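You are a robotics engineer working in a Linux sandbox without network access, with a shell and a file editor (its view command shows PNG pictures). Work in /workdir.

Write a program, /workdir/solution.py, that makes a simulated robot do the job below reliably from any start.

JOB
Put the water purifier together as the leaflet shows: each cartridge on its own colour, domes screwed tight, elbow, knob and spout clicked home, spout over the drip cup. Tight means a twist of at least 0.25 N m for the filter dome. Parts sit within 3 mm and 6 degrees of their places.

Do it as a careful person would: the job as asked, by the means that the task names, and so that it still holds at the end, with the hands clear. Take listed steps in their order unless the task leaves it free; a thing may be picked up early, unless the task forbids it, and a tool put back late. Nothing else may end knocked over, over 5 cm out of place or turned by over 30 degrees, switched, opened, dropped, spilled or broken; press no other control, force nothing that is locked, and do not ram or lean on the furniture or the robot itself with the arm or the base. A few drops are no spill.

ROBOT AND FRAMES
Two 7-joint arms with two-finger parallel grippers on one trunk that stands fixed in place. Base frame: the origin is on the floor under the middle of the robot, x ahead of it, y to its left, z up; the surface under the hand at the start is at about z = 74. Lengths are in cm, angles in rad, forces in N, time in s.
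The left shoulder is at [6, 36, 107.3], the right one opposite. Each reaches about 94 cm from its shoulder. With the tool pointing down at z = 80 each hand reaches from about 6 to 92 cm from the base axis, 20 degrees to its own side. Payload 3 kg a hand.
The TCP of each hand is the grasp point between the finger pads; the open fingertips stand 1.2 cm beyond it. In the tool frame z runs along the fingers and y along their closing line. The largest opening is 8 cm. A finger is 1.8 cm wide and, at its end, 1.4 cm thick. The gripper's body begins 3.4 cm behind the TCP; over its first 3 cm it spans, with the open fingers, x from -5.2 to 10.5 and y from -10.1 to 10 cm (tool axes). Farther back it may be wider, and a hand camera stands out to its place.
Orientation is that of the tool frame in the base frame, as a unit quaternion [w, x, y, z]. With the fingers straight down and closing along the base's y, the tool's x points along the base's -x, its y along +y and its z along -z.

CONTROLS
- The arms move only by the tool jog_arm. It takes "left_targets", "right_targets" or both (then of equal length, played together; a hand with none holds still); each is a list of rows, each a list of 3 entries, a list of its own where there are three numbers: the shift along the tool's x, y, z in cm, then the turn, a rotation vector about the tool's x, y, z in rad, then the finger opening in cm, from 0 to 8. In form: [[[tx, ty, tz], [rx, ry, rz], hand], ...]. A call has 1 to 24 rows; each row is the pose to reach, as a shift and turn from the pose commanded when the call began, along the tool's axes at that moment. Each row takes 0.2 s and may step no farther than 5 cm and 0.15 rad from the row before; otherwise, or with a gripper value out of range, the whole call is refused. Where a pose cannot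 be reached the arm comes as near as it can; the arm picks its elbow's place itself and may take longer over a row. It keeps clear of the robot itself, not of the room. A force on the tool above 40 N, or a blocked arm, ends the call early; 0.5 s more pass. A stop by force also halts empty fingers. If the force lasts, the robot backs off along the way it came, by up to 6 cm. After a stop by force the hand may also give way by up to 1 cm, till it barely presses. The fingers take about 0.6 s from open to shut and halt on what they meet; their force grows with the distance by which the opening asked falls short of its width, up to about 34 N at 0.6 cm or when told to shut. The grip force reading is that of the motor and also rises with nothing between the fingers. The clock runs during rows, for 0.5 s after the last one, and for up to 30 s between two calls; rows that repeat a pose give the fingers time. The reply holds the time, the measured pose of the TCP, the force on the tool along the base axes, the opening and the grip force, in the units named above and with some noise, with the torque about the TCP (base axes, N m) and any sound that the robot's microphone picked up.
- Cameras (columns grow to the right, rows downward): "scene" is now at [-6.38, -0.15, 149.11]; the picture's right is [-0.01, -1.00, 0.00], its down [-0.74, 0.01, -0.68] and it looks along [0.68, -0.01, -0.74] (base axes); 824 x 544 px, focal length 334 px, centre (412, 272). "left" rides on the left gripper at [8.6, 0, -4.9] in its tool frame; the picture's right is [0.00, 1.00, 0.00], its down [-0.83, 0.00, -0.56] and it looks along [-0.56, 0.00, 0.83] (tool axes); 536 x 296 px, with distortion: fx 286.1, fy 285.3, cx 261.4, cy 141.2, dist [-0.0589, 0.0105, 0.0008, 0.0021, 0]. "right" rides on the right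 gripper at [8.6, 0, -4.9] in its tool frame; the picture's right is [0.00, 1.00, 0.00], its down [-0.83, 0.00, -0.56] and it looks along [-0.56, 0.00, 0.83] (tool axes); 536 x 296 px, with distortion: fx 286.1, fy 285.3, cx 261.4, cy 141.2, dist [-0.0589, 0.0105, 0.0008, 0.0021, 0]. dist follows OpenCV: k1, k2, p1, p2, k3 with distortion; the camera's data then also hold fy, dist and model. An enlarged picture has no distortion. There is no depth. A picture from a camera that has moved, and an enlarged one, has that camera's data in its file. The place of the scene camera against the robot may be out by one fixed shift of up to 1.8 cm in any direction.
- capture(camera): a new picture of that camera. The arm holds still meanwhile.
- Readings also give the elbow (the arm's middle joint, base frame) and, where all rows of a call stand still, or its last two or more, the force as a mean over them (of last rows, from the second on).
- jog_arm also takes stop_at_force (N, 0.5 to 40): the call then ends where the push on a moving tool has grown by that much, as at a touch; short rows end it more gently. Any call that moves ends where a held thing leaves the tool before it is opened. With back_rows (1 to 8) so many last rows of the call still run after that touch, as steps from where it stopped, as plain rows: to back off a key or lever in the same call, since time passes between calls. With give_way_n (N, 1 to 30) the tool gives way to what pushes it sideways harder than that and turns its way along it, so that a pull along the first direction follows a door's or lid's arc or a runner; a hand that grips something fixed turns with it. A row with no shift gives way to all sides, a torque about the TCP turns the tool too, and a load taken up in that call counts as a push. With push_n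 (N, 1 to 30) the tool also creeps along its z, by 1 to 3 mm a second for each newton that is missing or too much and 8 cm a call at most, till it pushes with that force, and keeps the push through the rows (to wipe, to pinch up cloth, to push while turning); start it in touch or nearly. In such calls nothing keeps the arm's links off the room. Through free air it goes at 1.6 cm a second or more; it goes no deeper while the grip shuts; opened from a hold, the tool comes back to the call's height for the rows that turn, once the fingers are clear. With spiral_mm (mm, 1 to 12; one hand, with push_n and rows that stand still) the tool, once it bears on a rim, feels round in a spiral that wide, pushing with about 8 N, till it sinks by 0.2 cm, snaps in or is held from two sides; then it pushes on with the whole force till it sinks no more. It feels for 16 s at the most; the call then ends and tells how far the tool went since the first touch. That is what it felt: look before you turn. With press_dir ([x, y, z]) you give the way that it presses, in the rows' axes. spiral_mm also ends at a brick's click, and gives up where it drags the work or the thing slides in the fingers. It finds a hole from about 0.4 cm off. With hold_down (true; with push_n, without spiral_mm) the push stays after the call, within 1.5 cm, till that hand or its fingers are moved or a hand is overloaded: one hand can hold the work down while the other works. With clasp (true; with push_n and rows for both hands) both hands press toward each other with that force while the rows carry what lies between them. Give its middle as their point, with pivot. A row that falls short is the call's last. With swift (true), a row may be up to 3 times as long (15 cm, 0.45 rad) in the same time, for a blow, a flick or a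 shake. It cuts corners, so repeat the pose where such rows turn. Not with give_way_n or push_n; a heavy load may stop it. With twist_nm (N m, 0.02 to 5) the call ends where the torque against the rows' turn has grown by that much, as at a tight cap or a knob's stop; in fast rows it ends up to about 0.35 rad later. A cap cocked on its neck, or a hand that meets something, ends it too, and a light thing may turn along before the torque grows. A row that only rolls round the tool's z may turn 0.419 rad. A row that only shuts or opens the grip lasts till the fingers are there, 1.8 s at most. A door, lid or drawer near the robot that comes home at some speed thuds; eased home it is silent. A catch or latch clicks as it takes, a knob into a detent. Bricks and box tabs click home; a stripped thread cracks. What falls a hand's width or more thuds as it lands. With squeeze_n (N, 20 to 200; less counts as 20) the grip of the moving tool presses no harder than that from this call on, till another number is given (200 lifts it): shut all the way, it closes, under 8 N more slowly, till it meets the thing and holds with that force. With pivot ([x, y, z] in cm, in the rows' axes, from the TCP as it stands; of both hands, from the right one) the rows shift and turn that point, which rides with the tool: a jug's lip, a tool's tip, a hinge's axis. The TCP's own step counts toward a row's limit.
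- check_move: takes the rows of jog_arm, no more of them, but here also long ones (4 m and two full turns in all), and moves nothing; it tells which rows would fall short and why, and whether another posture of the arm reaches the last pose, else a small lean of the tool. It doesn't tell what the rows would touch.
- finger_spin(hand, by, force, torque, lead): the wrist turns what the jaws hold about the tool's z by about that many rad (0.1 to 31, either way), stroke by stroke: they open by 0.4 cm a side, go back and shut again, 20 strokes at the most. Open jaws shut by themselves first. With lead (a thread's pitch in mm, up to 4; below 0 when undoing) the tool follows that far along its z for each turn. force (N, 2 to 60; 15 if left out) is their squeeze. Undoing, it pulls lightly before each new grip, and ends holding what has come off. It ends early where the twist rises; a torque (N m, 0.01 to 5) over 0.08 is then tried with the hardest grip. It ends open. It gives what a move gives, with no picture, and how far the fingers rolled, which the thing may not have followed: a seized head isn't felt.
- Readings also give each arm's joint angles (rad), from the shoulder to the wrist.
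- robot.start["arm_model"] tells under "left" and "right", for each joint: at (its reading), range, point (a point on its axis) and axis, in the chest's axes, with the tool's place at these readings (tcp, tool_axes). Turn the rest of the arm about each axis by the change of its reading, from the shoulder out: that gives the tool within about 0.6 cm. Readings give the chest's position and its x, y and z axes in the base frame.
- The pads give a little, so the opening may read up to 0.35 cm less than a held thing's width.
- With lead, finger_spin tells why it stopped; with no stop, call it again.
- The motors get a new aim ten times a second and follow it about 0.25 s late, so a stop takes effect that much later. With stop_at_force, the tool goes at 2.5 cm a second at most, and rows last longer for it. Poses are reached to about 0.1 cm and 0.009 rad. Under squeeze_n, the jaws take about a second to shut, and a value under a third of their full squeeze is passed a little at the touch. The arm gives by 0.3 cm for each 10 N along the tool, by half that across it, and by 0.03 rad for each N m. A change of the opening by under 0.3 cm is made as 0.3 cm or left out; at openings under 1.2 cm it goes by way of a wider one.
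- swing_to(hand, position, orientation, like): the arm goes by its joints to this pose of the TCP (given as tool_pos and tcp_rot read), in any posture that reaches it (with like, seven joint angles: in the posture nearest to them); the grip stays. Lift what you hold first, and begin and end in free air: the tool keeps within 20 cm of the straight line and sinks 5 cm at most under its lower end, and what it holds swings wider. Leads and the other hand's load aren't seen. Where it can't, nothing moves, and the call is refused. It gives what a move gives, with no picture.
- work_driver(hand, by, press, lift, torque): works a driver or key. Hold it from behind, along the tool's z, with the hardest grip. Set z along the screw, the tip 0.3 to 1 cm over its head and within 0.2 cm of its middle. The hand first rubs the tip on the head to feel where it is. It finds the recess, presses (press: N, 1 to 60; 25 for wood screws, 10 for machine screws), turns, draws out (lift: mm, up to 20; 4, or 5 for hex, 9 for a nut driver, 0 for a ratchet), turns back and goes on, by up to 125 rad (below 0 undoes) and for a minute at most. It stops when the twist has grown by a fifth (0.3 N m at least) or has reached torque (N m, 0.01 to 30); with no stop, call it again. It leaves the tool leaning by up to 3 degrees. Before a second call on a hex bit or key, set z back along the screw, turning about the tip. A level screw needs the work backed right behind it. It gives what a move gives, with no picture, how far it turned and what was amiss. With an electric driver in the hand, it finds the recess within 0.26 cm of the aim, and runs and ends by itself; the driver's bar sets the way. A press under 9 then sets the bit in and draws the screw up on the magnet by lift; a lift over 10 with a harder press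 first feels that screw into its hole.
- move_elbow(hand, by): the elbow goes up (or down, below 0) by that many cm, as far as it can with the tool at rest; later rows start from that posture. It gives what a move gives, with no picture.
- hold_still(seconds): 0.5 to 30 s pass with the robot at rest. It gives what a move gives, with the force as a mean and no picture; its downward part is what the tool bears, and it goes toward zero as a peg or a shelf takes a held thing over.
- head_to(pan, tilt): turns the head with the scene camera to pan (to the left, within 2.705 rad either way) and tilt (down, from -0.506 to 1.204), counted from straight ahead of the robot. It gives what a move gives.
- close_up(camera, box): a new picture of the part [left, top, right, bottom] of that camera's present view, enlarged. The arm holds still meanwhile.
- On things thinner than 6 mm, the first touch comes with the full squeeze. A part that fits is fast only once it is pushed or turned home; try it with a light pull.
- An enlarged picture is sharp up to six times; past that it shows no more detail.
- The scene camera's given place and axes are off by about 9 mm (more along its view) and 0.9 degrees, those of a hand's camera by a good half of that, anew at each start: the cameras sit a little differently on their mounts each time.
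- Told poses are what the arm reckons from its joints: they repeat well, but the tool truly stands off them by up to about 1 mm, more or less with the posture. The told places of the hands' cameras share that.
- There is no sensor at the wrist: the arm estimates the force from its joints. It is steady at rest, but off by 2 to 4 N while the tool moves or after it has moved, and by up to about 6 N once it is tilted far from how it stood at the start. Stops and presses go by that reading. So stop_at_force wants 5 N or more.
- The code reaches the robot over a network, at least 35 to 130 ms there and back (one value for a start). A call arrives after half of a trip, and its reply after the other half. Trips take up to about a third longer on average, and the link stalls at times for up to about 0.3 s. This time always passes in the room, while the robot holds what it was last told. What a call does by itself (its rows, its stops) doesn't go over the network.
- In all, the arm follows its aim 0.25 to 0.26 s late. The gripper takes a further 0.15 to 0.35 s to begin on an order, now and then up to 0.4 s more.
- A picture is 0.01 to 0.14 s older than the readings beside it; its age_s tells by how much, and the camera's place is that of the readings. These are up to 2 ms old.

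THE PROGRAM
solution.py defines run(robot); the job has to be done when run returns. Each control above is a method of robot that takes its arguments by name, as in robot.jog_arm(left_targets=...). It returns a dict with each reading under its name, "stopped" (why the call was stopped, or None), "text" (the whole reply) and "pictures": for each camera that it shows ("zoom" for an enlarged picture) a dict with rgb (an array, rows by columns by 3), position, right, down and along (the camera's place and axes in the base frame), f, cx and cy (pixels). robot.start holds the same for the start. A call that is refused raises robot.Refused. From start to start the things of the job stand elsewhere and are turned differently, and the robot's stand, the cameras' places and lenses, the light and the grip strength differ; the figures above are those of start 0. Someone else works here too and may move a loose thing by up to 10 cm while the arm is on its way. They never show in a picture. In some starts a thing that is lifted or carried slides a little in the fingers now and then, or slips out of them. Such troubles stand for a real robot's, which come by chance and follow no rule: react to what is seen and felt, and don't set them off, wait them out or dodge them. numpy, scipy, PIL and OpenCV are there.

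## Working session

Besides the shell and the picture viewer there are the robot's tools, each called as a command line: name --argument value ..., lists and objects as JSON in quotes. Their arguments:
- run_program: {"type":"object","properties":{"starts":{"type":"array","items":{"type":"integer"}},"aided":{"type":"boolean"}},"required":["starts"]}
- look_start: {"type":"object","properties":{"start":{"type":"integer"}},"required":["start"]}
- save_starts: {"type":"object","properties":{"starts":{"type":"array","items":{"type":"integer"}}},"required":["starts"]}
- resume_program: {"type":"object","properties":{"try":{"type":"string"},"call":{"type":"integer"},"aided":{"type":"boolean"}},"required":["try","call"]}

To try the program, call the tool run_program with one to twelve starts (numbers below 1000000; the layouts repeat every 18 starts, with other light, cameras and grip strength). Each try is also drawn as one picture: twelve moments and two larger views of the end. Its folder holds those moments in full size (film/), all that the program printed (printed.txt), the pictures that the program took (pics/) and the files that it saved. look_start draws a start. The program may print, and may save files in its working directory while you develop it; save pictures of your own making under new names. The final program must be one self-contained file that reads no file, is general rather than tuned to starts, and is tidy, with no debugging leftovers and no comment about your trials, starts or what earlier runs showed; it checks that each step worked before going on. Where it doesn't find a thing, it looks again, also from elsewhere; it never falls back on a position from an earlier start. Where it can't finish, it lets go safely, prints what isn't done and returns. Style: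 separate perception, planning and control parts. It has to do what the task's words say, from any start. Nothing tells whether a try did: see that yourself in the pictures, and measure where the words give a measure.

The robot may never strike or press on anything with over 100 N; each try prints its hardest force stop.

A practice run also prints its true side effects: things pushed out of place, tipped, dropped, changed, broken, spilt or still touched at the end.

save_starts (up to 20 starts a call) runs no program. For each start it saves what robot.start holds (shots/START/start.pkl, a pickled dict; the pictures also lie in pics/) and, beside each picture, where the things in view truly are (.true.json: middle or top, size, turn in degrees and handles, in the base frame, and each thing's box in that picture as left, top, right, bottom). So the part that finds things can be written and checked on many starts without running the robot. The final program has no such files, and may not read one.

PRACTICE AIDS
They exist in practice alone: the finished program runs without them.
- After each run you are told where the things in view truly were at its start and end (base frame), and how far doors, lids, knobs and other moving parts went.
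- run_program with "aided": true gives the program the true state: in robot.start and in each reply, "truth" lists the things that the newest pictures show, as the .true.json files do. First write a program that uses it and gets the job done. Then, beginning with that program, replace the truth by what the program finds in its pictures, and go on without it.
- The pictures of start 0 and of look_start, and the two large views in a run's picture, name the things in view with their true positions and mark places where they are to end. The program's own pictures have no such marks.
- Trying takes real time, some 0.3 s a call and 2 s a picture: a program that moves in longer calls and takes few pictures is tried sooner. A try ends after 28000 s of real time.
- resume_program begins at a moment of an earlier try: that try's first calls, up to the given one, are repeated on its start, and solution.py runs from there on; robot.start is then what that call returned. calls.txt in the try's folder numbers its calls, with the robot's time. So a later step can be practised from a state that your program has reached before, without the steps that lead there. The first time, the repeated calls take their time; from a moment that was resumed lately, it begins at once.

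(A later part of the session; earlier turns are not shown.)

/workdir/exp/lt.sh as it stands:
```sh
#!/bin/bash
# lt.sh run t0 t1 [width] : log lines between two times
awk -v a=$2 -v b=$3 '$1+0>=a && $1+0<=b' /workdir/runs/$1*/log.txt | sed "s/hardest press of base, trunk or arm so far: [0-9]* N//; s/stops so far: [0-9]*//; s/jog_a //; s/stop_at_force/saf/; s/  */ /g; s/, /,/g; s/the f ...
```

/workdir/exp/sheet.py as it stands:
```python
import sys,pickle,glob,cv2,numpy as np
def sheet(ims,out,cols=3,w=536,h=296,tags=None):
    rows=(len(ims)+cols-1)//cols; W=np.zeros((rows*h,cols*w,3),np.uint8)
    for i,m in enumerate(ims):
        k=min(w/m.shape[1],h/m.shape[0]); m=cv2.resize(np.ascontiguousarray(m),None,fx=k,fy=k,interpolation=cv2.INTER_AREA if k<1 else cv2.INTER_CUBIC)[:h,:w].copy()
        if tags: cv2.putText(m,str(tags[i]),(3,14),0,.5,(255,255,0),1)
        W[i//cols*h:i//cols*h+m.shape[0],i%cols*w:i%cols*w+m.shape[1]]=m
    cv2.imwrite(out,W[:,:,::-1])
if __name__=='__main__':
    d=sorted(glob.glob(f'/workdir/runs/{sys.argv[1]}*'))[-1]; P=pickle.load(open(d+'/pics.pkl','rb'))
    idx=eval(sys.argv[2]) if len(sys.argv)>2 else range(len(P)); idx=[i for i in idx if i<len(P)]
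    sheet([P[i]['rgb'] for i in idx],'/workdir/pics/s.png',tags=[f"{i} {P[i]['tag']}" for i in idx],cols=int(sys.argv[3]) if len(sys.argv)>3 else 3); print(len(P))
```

run_program --starts '[54,55,62,63,70]' --aided true

```text
start 54: the program ran to its end; ended at 1803 s after 1015 calls; force stops 0; side effects: none; picture: runs/034_start54/film.png
truly, at the start (base frame, cm): purifier base middle [73.1, -6.0, 77.1], turned -80.0 degrees; sealing ring middle [49.5, -4.1, 75.7], turned -77.0 degrees; sediment cartridge middle [46.7, 11.9, 78.2], turned -172.0 degrees; cartridge stopper middle [60.4, -24.0, 75.2], turned 4.0 degrees; sealing ring middle [51.1, -11.4, 75.7], turned -77.0 degrees; carbon cartridge middle [72.1, 24.7, 78.2], turned 114.0 degrees; cartridge stopper middle [55.1, -41.7, 75.9], turned -144.0 degrees; sealing ring middle [52.8, -18.7, 75.7], turned -77.0 degrees; mineral cartridge middle [52.5, 19.2, 78.2], turned 111.0 degrees; drip cup middle [82.1, -41.1, 74.9], turned -83.0 degrees; drip grid middle [69.6, -38.9, 75.1], turned 124.0 degrees; filter dome middle [65.7, -29.5, 80.2], turned -81.0 degrees; filter dome middle [74.9, -26.2, 80.2], turned -86.0 degrees; filter dome middle [92.5, -29.8, 76.7], turned -101.0 degrees; hose elbow middle [63.4, 11.4, 75.0], turned 76.0 degrees; curved spout middle [60.4, 23.1, 75.3], turned -78.0 degrees
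truly, at the end (base frame, cm): purifier base middle [73.2, -6.0, 77.1], turned -80.0 degrees; sealing ring middle [76.1, 4.6, 77.0], turned -90.0 degrees; sediment cartridge middle [76.0, 4.6, 82.8], turned 134.0 degrees; carbon cartridge middle [77.6, -5.3, 82.8], turned 141.0 degrees; mineral cartridge middle [79.3, -15.1, 82.8], turned 43.0 degrees; drip cup middle [82.1, -41.1, 74.9], turned -83.0 degrees; drip grid middle [46.2, 11.5, 75.1], turned -120.0 degrees; filter dome middle [76.0, 4.6, 83.5], turned -102.0 degrees; filter dome middle [77.7, -5.2, 83.5], turned -110.0 degrees; filter dome middle [79.4, -15.1, 83.5], turned -137.0 degrees; hose elbow middle [63.4, 11.4, 75.0], turned 76.0 degrees; curved spout middle [60.4, 23.1, 75.3], turned -78.0 degrees; tap knob middle [69.7, -46.5, 75.0], turned -30.0 degrees
Not fitted: knob, hose elbow, drip cup, drip grid, spout.
3464 s, cpu 224, 370 MB pics 336

start 55: the program ran to its end; ended at 1936 s after 1205 calls; force stops 0; side effects: none; picture: runs/034_start55/film.png
truly, at the start (base frame, cm): purifier base middle [52.2, -32.4, 77.1], turned -102.0 degrees; sealing ring middle [34.6, -16.5, 75.7], turned -102.0 degrees; sediment cartridge middle [38.4, 1.9, 78.2], turned -177.0 degrees; cartridge stopper middle [23.4, -31.2, 75.3], turned 167.0 degrees; sealing ring middle [33.0, -23.9, 75.7], turned -102.0 degrees; carbon cartridge middle [32.4, -7.2, 78.2], turned 146.0 degrees; cartridge stopper middle [38.5, -30.9, 75.3], turned 67.0 degrees; sealing ring middle [31.4, -31.2, 75.7], turned -102.0 degrees; mineral cartridge middle [41.3, -9.6, 78.2], turned -113.0 degrees; drip cup middle [37.4, -65.7, 74.9], turned -29.0 degrees; filter dome middle [48.8, -68.4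, 76.7], turned -121.0 degrees; filter dome middle [39.6, -56.6, 76.7], turned -170.0 degrees; filter dome middle [57.4, -60.1, 76.7], turned -95.0 degrees; hose elbow middle [59.9, 3.1, 75.0], turned 61.0 degrees; curved spout middle [71.6, -2.4, 75.3], turned 173.0 degrees; tap knob middle [22.3, -37.2, 75.0], turned 178.0 degrees
truly, at the end (base frame, cm): purifier base middle [52.2, -32.5, 77.1], turned -102.0 degrees; sediment cartridge middle [58.6, -23.6, 82.8], turned 162.0 degrees; carbon cartridge middle [56.6, -33.4, 82.8], turned 104.0 degrees; mineral cartridge middle [54.5, -43.2, 82.8], turned -175.0 degrees; drip cup middle [46.2, -35.3, 77.7], turned 74.0 degrees; filter dome middle [54.6, -43.2, 83.5], turned -170.0 degrees; filter dome middle [58.7, -23.6, 83.5], turned 157.0 degrees; filter dome middle [56.7, -33.4, 83.5], turned 162.0 degrees; hose elbow middle [49.6, -19.3, 79.3], turned -102.0 degrees; curved spout middle [71.6, -2.4, 75.3], turned 173.0 degrees; tap knob middle [48.0, -27.0, 78.2], turned -24.0 degrees
Setback: no drip grid can be seen.
Setback: no drip grid can be taken to its place.
Setback: no drip grid can be taken to its place.
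Setback: no drip grid can be taken to its place.
Setback: the drip grid is not where it was.
Setback: the drip grid is not where it was.
Setback: no drip grid can be taken to its place.
Setback: no drip grid can be taken to its place.
Not fitted: drip grid, spout.
3849 s, cpu 267, 435 MB pics 404

start 62: the program ran to its end; ended at 1208 s after 530 calls; force stops 0; side effects: none; picture: runs/034_start62/film.png
truly, at the start (base frame, cm): purifier base middle [73.2, 3.8, 77.1], turned -76.0 degrees; sealing ring middle [51.0, 12.5, 75.7], turned -76.0 degrees; sediment cartridge middle [61.5, 22.4, 78.2], turned 112.0 degrees; cartridge stopper middle [56.3, -9.2, 76.1], turned -76.0 degrees; sealing ring middle [52.8, 5.2, 75.7], turned -76.0 degrees; carbon cartridge middle [53.3, 25.8, 78.2], turned -19.0 degrees; cartridge stopper middle [61.7, -8.0, 75.3], turned -166.0 degrees; sealing ring middle [54.5, -2.1, 75.7], turned -76.0 degrees; mineral cartridge middle [51.8, 36.9, 78.2], turned -67.0 degrees; cartridge stopper middle [72.5, -29.5, 75.3], turned 68.0 degrees; drip cup middle [89.6, -14.9, 74.9], turned 38.0 degrees; drip grid middle [60.7, -33.9, 75.1], turned -59.0 degrees; filter dome middle [68.6, -19.3, 80.2], turned -88.0 degrees; filter dome middle [78.0, -18.2, 80.2], turned -84.0 degrees; filter dome middle [82.3, -29.1, 76.7], turned 144.0 degrees; hose elbow middle [45.1, 19.8, 75.0], turned 86.0 degrees
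truly, at the end (base frame, cm): purifier base middle [70.9, 3.0, 77.1], turned -79.0 degrees; sealing ring middle [77.4, -6.0, 77.0], turned -171.0 degrees; sediment cartridge middle [73.4, 13.7, 82.8], turned 87.0 degrees; cartridge stopper middle [75.4, 4.0, 87.4], turned -61.0 degrees; sealing ring middle [73.5, 13.7, 77.0], turned -91.0 degrees; carbon cartridge middle [75.4, 4.0, 82.8], turned -53.0 degrees; cartridge stopper middle [73.4, 13.7, 87.4], turned -77.0 degrees; sealing ring middle [75.4, 3.9, 77.0], turned -11.0 degrees; mineral cartridge middle [77.4, -5.8, 82.8], turned 93.0 degrees; cartridge stopper middle [72.5, -29.5, 75.3], turned 68.0 degrees; drip cup middle [89.6, -14.9, 74.9], turned 38.0 degrees; drip grid middle [60.7, -33.9, 75.1], turned -59.0 degrees; filter dome middle [68.6, -19.3, 80.2], turned -88.0 degrees; filter dome middle [78.0, -18.2, 80.2], turned -84.0 degrees; filter dome middle [82.3, -29.1, 76.7], turned 144.0 degrees; hose elbow middle [45.1, 19.8, 75.0], turned 86.0 degrees
Setback: no stopper can be taken to its place.
Setback: no stopper can be taken to its place.
Setback: no stopper can be taken to its place.
Setback: no stopper can be taken to its place.
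Setback: no stopper can be taken to its place.
Setback: no stopper can be taken to its place.
Setback: no stopper can be taken to its place.
Setback: no stopper can be taken to its place.
Not fitted: stopper, filter dome, filter dome, filter dome, knob, hose elbow, drip cup, drip grid, spout.
2288 s, cpu 562, 440 MB pics 193

start 63: the program ran to its end; ended at 402 s after 320 calls; force stops 0; side effects: none; picture: runs/034_start63/film.png
truly, at the start (base frame, cm): purifier base middle [65.1, -0.9, 77.1], turned -83.0 degrees; sealing ring middle [46.0, 8.6, 75.7], turned -78.0 degrees; sediment cartridge middle [43.0, 28.1, 78.2], turned -109.0 degrees; cartridge stopper middle [80.4, -34.5, 75.2], turned -154.0 degrees; sealing ring middle [47.5, 1.2, 75.7], turned -78.0 degrees; carbon cartridge middle [46.7, 17.7, 78.2], turned 148.0 degrees; cartridge stopper middle [43.2, -13.2, 75.3], turned -49.0 degrees; sealing ring middle [49.1, -6.1, 75.7], turned -78.0 degrees; mineral cartridge middle [56.5, 31.3, 78.2], turned -78.0 degrees; cartridge stopper middle [47.4, -22.3, 75.3], turned 122.0 degrees; drip cup middle [50.0, -39.4, 74.9], turned 89.0 degrees; drip grid middle [57.9, -37.2, 75.1], turned -78.0 degrees; filter dome middle [67.0, -27.4, 76.7], turned 119.0 degrees; filter dome middle [78.6, -25.7, 76.7], turned -171.0 degrees; filter dome middle [91.1, -23.9, 76.7], turned 153.0 degrees; hose elbow middle [81.2, -6.0, 75.0], turned 86.0 degrees
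truly, at the end (base frame, cm): purifier base middle [65.1, -0.8, 77.1], turned -83.0 degrees; sealing ring middle [68.5, 9.7, 77.0], turned -90.0 degrees; sediment cartridge middle [43.0, 28.1, 78.2], turned -109.0 degrees; cartridge stopper middle [80.4, -34.5, 75.2], turned -154.0 degrees; sealing ring middle [69.7, -0.4, 77.0], turned -92.0 degrees; carbon cartridge middle [46.7, 17.7, 78.2], turned 148.0 degrees; cartridge stopper middle [43.2, -13.2, 75.3], turned -49.0 degrees; sealing ring middle [70.9, -10.2, 77.0], turned -109.0 degrees; mineral cartridge middle [56.5, 31.3, 78.2], turned -78.0 degrees; cartridge stopper middle [47.4, -22.3, 75.3], turned 122.0 degrees; drip cup middle [50.0, -39.4, 74.9], turned 89.0 degrees; drip grid middle [57.9, -37.2, 75.1], turned -78.0 degrees; filter dome middle [67.0, -27.4, 76.7], turned 119.0 degrees; filter dome middle [78.6, -25.7, 76.7], turned -171.0 degrees; filter dome middle [91.1, -23.9, 76.7], turned 153.0 degrees; hose elbow middle [37.2, 35.6, 75.0], turned 90.0 degrees
Setback: the right hand did not get where it should (stopped in row 5 (right hand): the held thing left the tool; the commanded pose is now the measured one).
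Setback: no sealing ring can be taken to its place.
Setback: no sealing ring can be taken to its place.
Setback: no sealing ring can be taken to its place.
Setback: no sealing ring can be taken to its place.
Setback: no sealing ring can be taken to its place.
Setback: no sealing ring can be taken to its place.
Setback: no sealing ring can be taken to its place.
Not fitted: sealing ring, white cartridge, black cartridge, orange cartridge, stopper, stopper, stopper, filter dome, filter dome, filter dome, knob, hose elbow, drip cup, drip grid, spout.
731 s, cpu 93, 478 MB pics 112

start 70: the program ran to its end; ended at 1935 s after 1234 calls; force stops 0; side effects: none; picture: runs/034_start70/film.png
truly, at the start (base frame, cm): purifier base middle [65.0, -16.1, 77.1], turned -88.0 degrees; sealing ring middle [47.9, -3.7, 75.7], turned -87.0 degrees; sediment cartridge middle [47.3, 5.0, 78.2], turned -24.0 degrees; cartridge stopper middle [44.1, -31.0, 75.3], turned -57.0 degrees; sealing ring middle [48.4, -11.2, 75.7], turned -87.0 degrees; carbon cartridge middle [80.8, -13.3, 78.2], turned 76.0 degrees; cartridge stopper middle [62.1, -51.6, 75.3], turned 148.0 degrees; sealing ring middle [48.8, -18.7, 75.7], turned -87.0 degrees; mineral cartridge middle [46.0, 11.4, 78.2], turned -12.0 degrees; cartridge stopper middle [81.2, -25.9, 75.3], turned -152.0 degrees; drip cup middle [47.1, -51.0, 74.9], turned -128.0 degrees; drip grid middle [69.8, -51.9, 75.1], turned -160.0 degrees; filter dome middle [64.4, -37.3, 76.7], turned 89.0 degrees; filter dome middle [76.4, -39.9, 76.7], turned -11.0 degrees; filter dome middle [89.8, -42.1, 76.7], turned -119.0 degrees; hose elbow middle [63.3, 1.4, 75.0], turned 27.0 degrees
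truly, at the end (base frame, cm): purifier base middle [65.0, -16.0, 77.1], turned -88.0 degrees; sediment cartridge middle [69.2, -6.0, 82.8], turned -47.0 degrees; carbon cartridge middle [69.5, -15.9, 82.8], turned 142.0 degrees; mineral cartridge middle [69.8, -25.9, 82.8], turned -79.0 degrees; cartridge stopper middle [69.5, -15.9, 87.4], turned -135.0 degrees; drip cup middle [59.8, -20.2, 77.7], turned -30.0 degrees; drip grid middle [69.8, -51.9, 75.1], turned -160.0 degrees; filter dome middle [69.2, -5.9, 83.5], turned -84.0 degrees; filter dome middle [69.9, -25.9, 83.5], turned -159.0 degrees; filter dome middle [69.6, -15.9, 83.5], turned 167.0 degrees; hose elbow middle [59.3, -3.8, 79.3], turned -88.0 degrees; curved spout middle [67.5, 18.2, 75.3], turned -168.0 degrees; tap knob middle [59.6, -11.7, 78.2], turned -40.0 degrees
Setback: the drip grid is not where it was.
Setback: the right hand did not get where it should (stopped in row 6 (right hand): the held thing left the tool; the commanded pose is now the measured one).
Setback: the right hand was stopped on its way: stopped in row 8 (right hand): the held thing left the tool; the commanded pose is now the measured one.
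Setback: the knob is not where it was.
Setback: no drip grid can be taken to its place.
Setback: no drip grid can be taken to its place.
Setback: no drip grid can be taken to its place.
Setback: no drip grid can be taken to its place.
Setback: no drip grid can be taken to its place.
Setback: no drip grid can be taken to its place.
Setback: no drip grid can be taken to its place.
Setback: no drip grid can be taken to its place.
Not fitted: drip grid, spout.
3994 s, cpu 310, 412 MB pics 412
```

```bash
cd /workdir; grep -h "PLAN\|SETBACK\|screwed" runs/034_start54/log.txt | cut -c1-130 | sed 's/ clock.*//; s/PLAN //' | awk 'NR<34'
```

```text
 324 sealing ring | sealing ring 2.5 right grip 0 lean 1  goal
 390 sealing ring | sealing ring 2.3 right grip 0 lean 1  goal
 451 sealing ring | sealing ring 2.4 right grip 0 lean 1  goal
 512 white cartridge | white cartridge 1.5 right grip 2 lean 20  goal
 609 black cartridge | black cartridge 1.4 left grip 2 lean 20  goal
 694 orange cartridge | orange cartridge 1.3 right grip 2 lean 20  goal
 763 stopper | stopper 2.3 right grip 2 lean 19  goal
 867 stopper | stopper 3.6 right grip 2 lean 20  goal
 965 stopper | filter dome 12.8 right grip 0 lean 0  ([50.3, 10.3, 74.0], None)
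1027 stopper | stopper 1.7 right grip 4 lean 2  goal
1132 filter dome | filter dome 1.3 left grip 0 lean 0  goal
1478 screwed 0.90 of 0.89 True
1525 filter dome | filter dome 2.2 right grip 0 lean 0  goal
1896 screwed 0.91 of 0.92 True
1928 filter dome | filter dome 6.2 right grip 7 lean 30  ([50.3, 10.3, 74.0], None)
1996 filter dome | filter dome 1.3 right grip 0 lean 0  goal
2359 screwed 0.91 of 0.92 True
2427 knob | drip grid 33.3 right grip 2 lean 12  ([46.0, 11.6, 74.0], None)
2496 knob | knob 26.0 right grip 16 lean 65 STROKE ([69.1, -43.1, 74.0], None)
2528 knob | knob 26.1 right grip 16 lean 65 STROKE ([69.2, -43.1, 74.0], None)
2571 knob | knob 26.0 right grip 16 lean 65 STROKE ([69.1, -43.1, 74.0], None)
2615 knob | knob 26.2 right grip 16 lean 65 STROKE ([69.1, -43.1, 74.0], None)
2658 knob | knob 26.2 right grip 16 lean 65 STROKE ([69.1, -43.2, 74.0], None)
2706 knob | knob 26.2 right grip 16 lean 65 STROKE ([69.2, -43.2, 74.0], None)
2746 knob | knob 26.1 right grip 16 lean 65 STROKE ([69.1, -43.2, 74.0], None)
2786 knob | knob 26.1 right grip 16 lean 65 STROKE ([69.1, -43.2, 74.0], None)
2822 knob | knob 26.2 right grip 16 lean 65 STROKE ([69.2, -43.2, 74.0], None)
2865 knob | knob 26.2 right grip 16 lean 65 STROKE ([69.2, -43.2, 74.0], None)
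2910 knob | knob 26.3 right grip 16 lean 65 STROKE ([69.2, -43.3, 74.0], None)
2954 knob | knob 26.3 right grip 16 lean 65 STROKE ([69.2, -43.3, 74.0], None)
2995 knob | knob 26.3 right grip 16 lean 65 STROKE ([69.2, -43.3, 74.0], None)
3033 knob | knob 26.5 right grip 16 lean 65 STROKE ([69.2, -43.3, 74.0], None)
3071 knob | knob 26.3 right grip 16 lean 65 STROKE ([69.2, -43.3, 74.0], None)
```

```bash
cd /workdir && bash exp/lt.sh 034_start54 2490 2530 150; cd exp; cat > pv.py <<'EOF'
"pv.py run n1,n2,.. : sheet of raw pictures"
import sys,glob,pickle,cv2,numpy as np
from sheet import sheet
ims=[]
for a in sys.argv[1:]:
    run,ns=a.split(':')
    for n in ns.split(','):
        d=pickle.load(open(glob.glob(f'/workdir/runs/{run}*/v/{int(n):03d}.pkl')[0],'rb')); m=cv2.imdecode(d['jpg'],1); cv2.putText(m,n,(3,20),0,.7,(255,255,0),2); ims.append(m)
sheet(ims,'/workdir/pics/s.png',min(3,len(ims)),500,280)
EOF
```

```text
2492 r 13 [77.92,-34.18,94.64] F [-2.4,-0.4,-0.8] w 2.98 
2493 inspect #242 knob 0.68 sh1.00 sn0.60 e9778899 [69.64,-46.27,75.0] tilt 1 
2496 PLAN knob | knob 26.0 right grip 16 lean 65 STROKE ([69.1,-43.1,74.0],None) clock 1069.3
2498 r 5 [66.98,-43.21,95.87] F [-1.3,0.6,1.5] w 2.98 
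2499 glance #244 knob 0.58 sh1.00 sn0.75 e7589879 [69.58,-46.31,75.04] tilt 1 moved [-0.05,-0.05,0.03,1.72,0.05,-1.13]
2503 r 16 [69.45,-45.0,79.27] F [-0.5,1.0,0.8] w 0.0 
2507 r 14 {'saf': 5.0} [69.44,-44.98,77.34] F [-0.8,1.5,1.3] w 0.0 stopped in row 13: FORCE; the commanded pose now lies on the row's line,as far alon
2510 r 9 {'push_n': 6.0,'press_dir': [-0.9072721330677522,-0.0034300345901798236,0.4205300362892064]} [68.97,-41.93,76.8] F [2.3,-2.2,4.9] w 0.0 
2512 r 3 [68.9,-41.8,78.09] F [-1.7,0.6,-0.8] w 0.0 
2514 r 8 [68.91,-42.0,95.77] F [-3.1,-0.8,-3.2] w 0.0 
2518 r 12 [62.59,-33.82,94.62] F [-1.8,-0.5,-1.8] w 0.0 
2524 r 18 [69.23,-36.29,94.57] F [-2.4,-0.5,-0.9] w 0.0 
2525 inspect #246 knob 0.70 sh1.00 sn0.73 e9688989 [69.69,-46.3,74.98] tilt 0 
2528 PLAN knob | knob 26.1 right grip 16 lean 65 STROKE ([69.2,-43.1,74.0],None) clock 1093.6
```

```bash
cd /workdir; ls; wc -l src/*; ls runs | tail -12
```

```text
build.py
exp
pics
runs
shots
solution.py
src
start0
survey.py
    97 src/a_maths.py
   215 src/b_shape.py
   255 src/c_parts.py
   177 src/d_view.py
   221 src/e_fit.py
   138 src/f_arm.py
   337 src/g_world.py
   456 src/h_plan.py
   126 src/h_tactics.py
   216 src/i_rig.py
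   285 src/j_sight.py
   242 src/k_skills.py
   131 src/l_job.py
    72 src/z_dev.py
  2968 total
028_start64
028_start68
029_start59
030_start59
031_start59
032_start59
033_start59
034_start54
034_start55
034_start62
034_start63
034_start70
```

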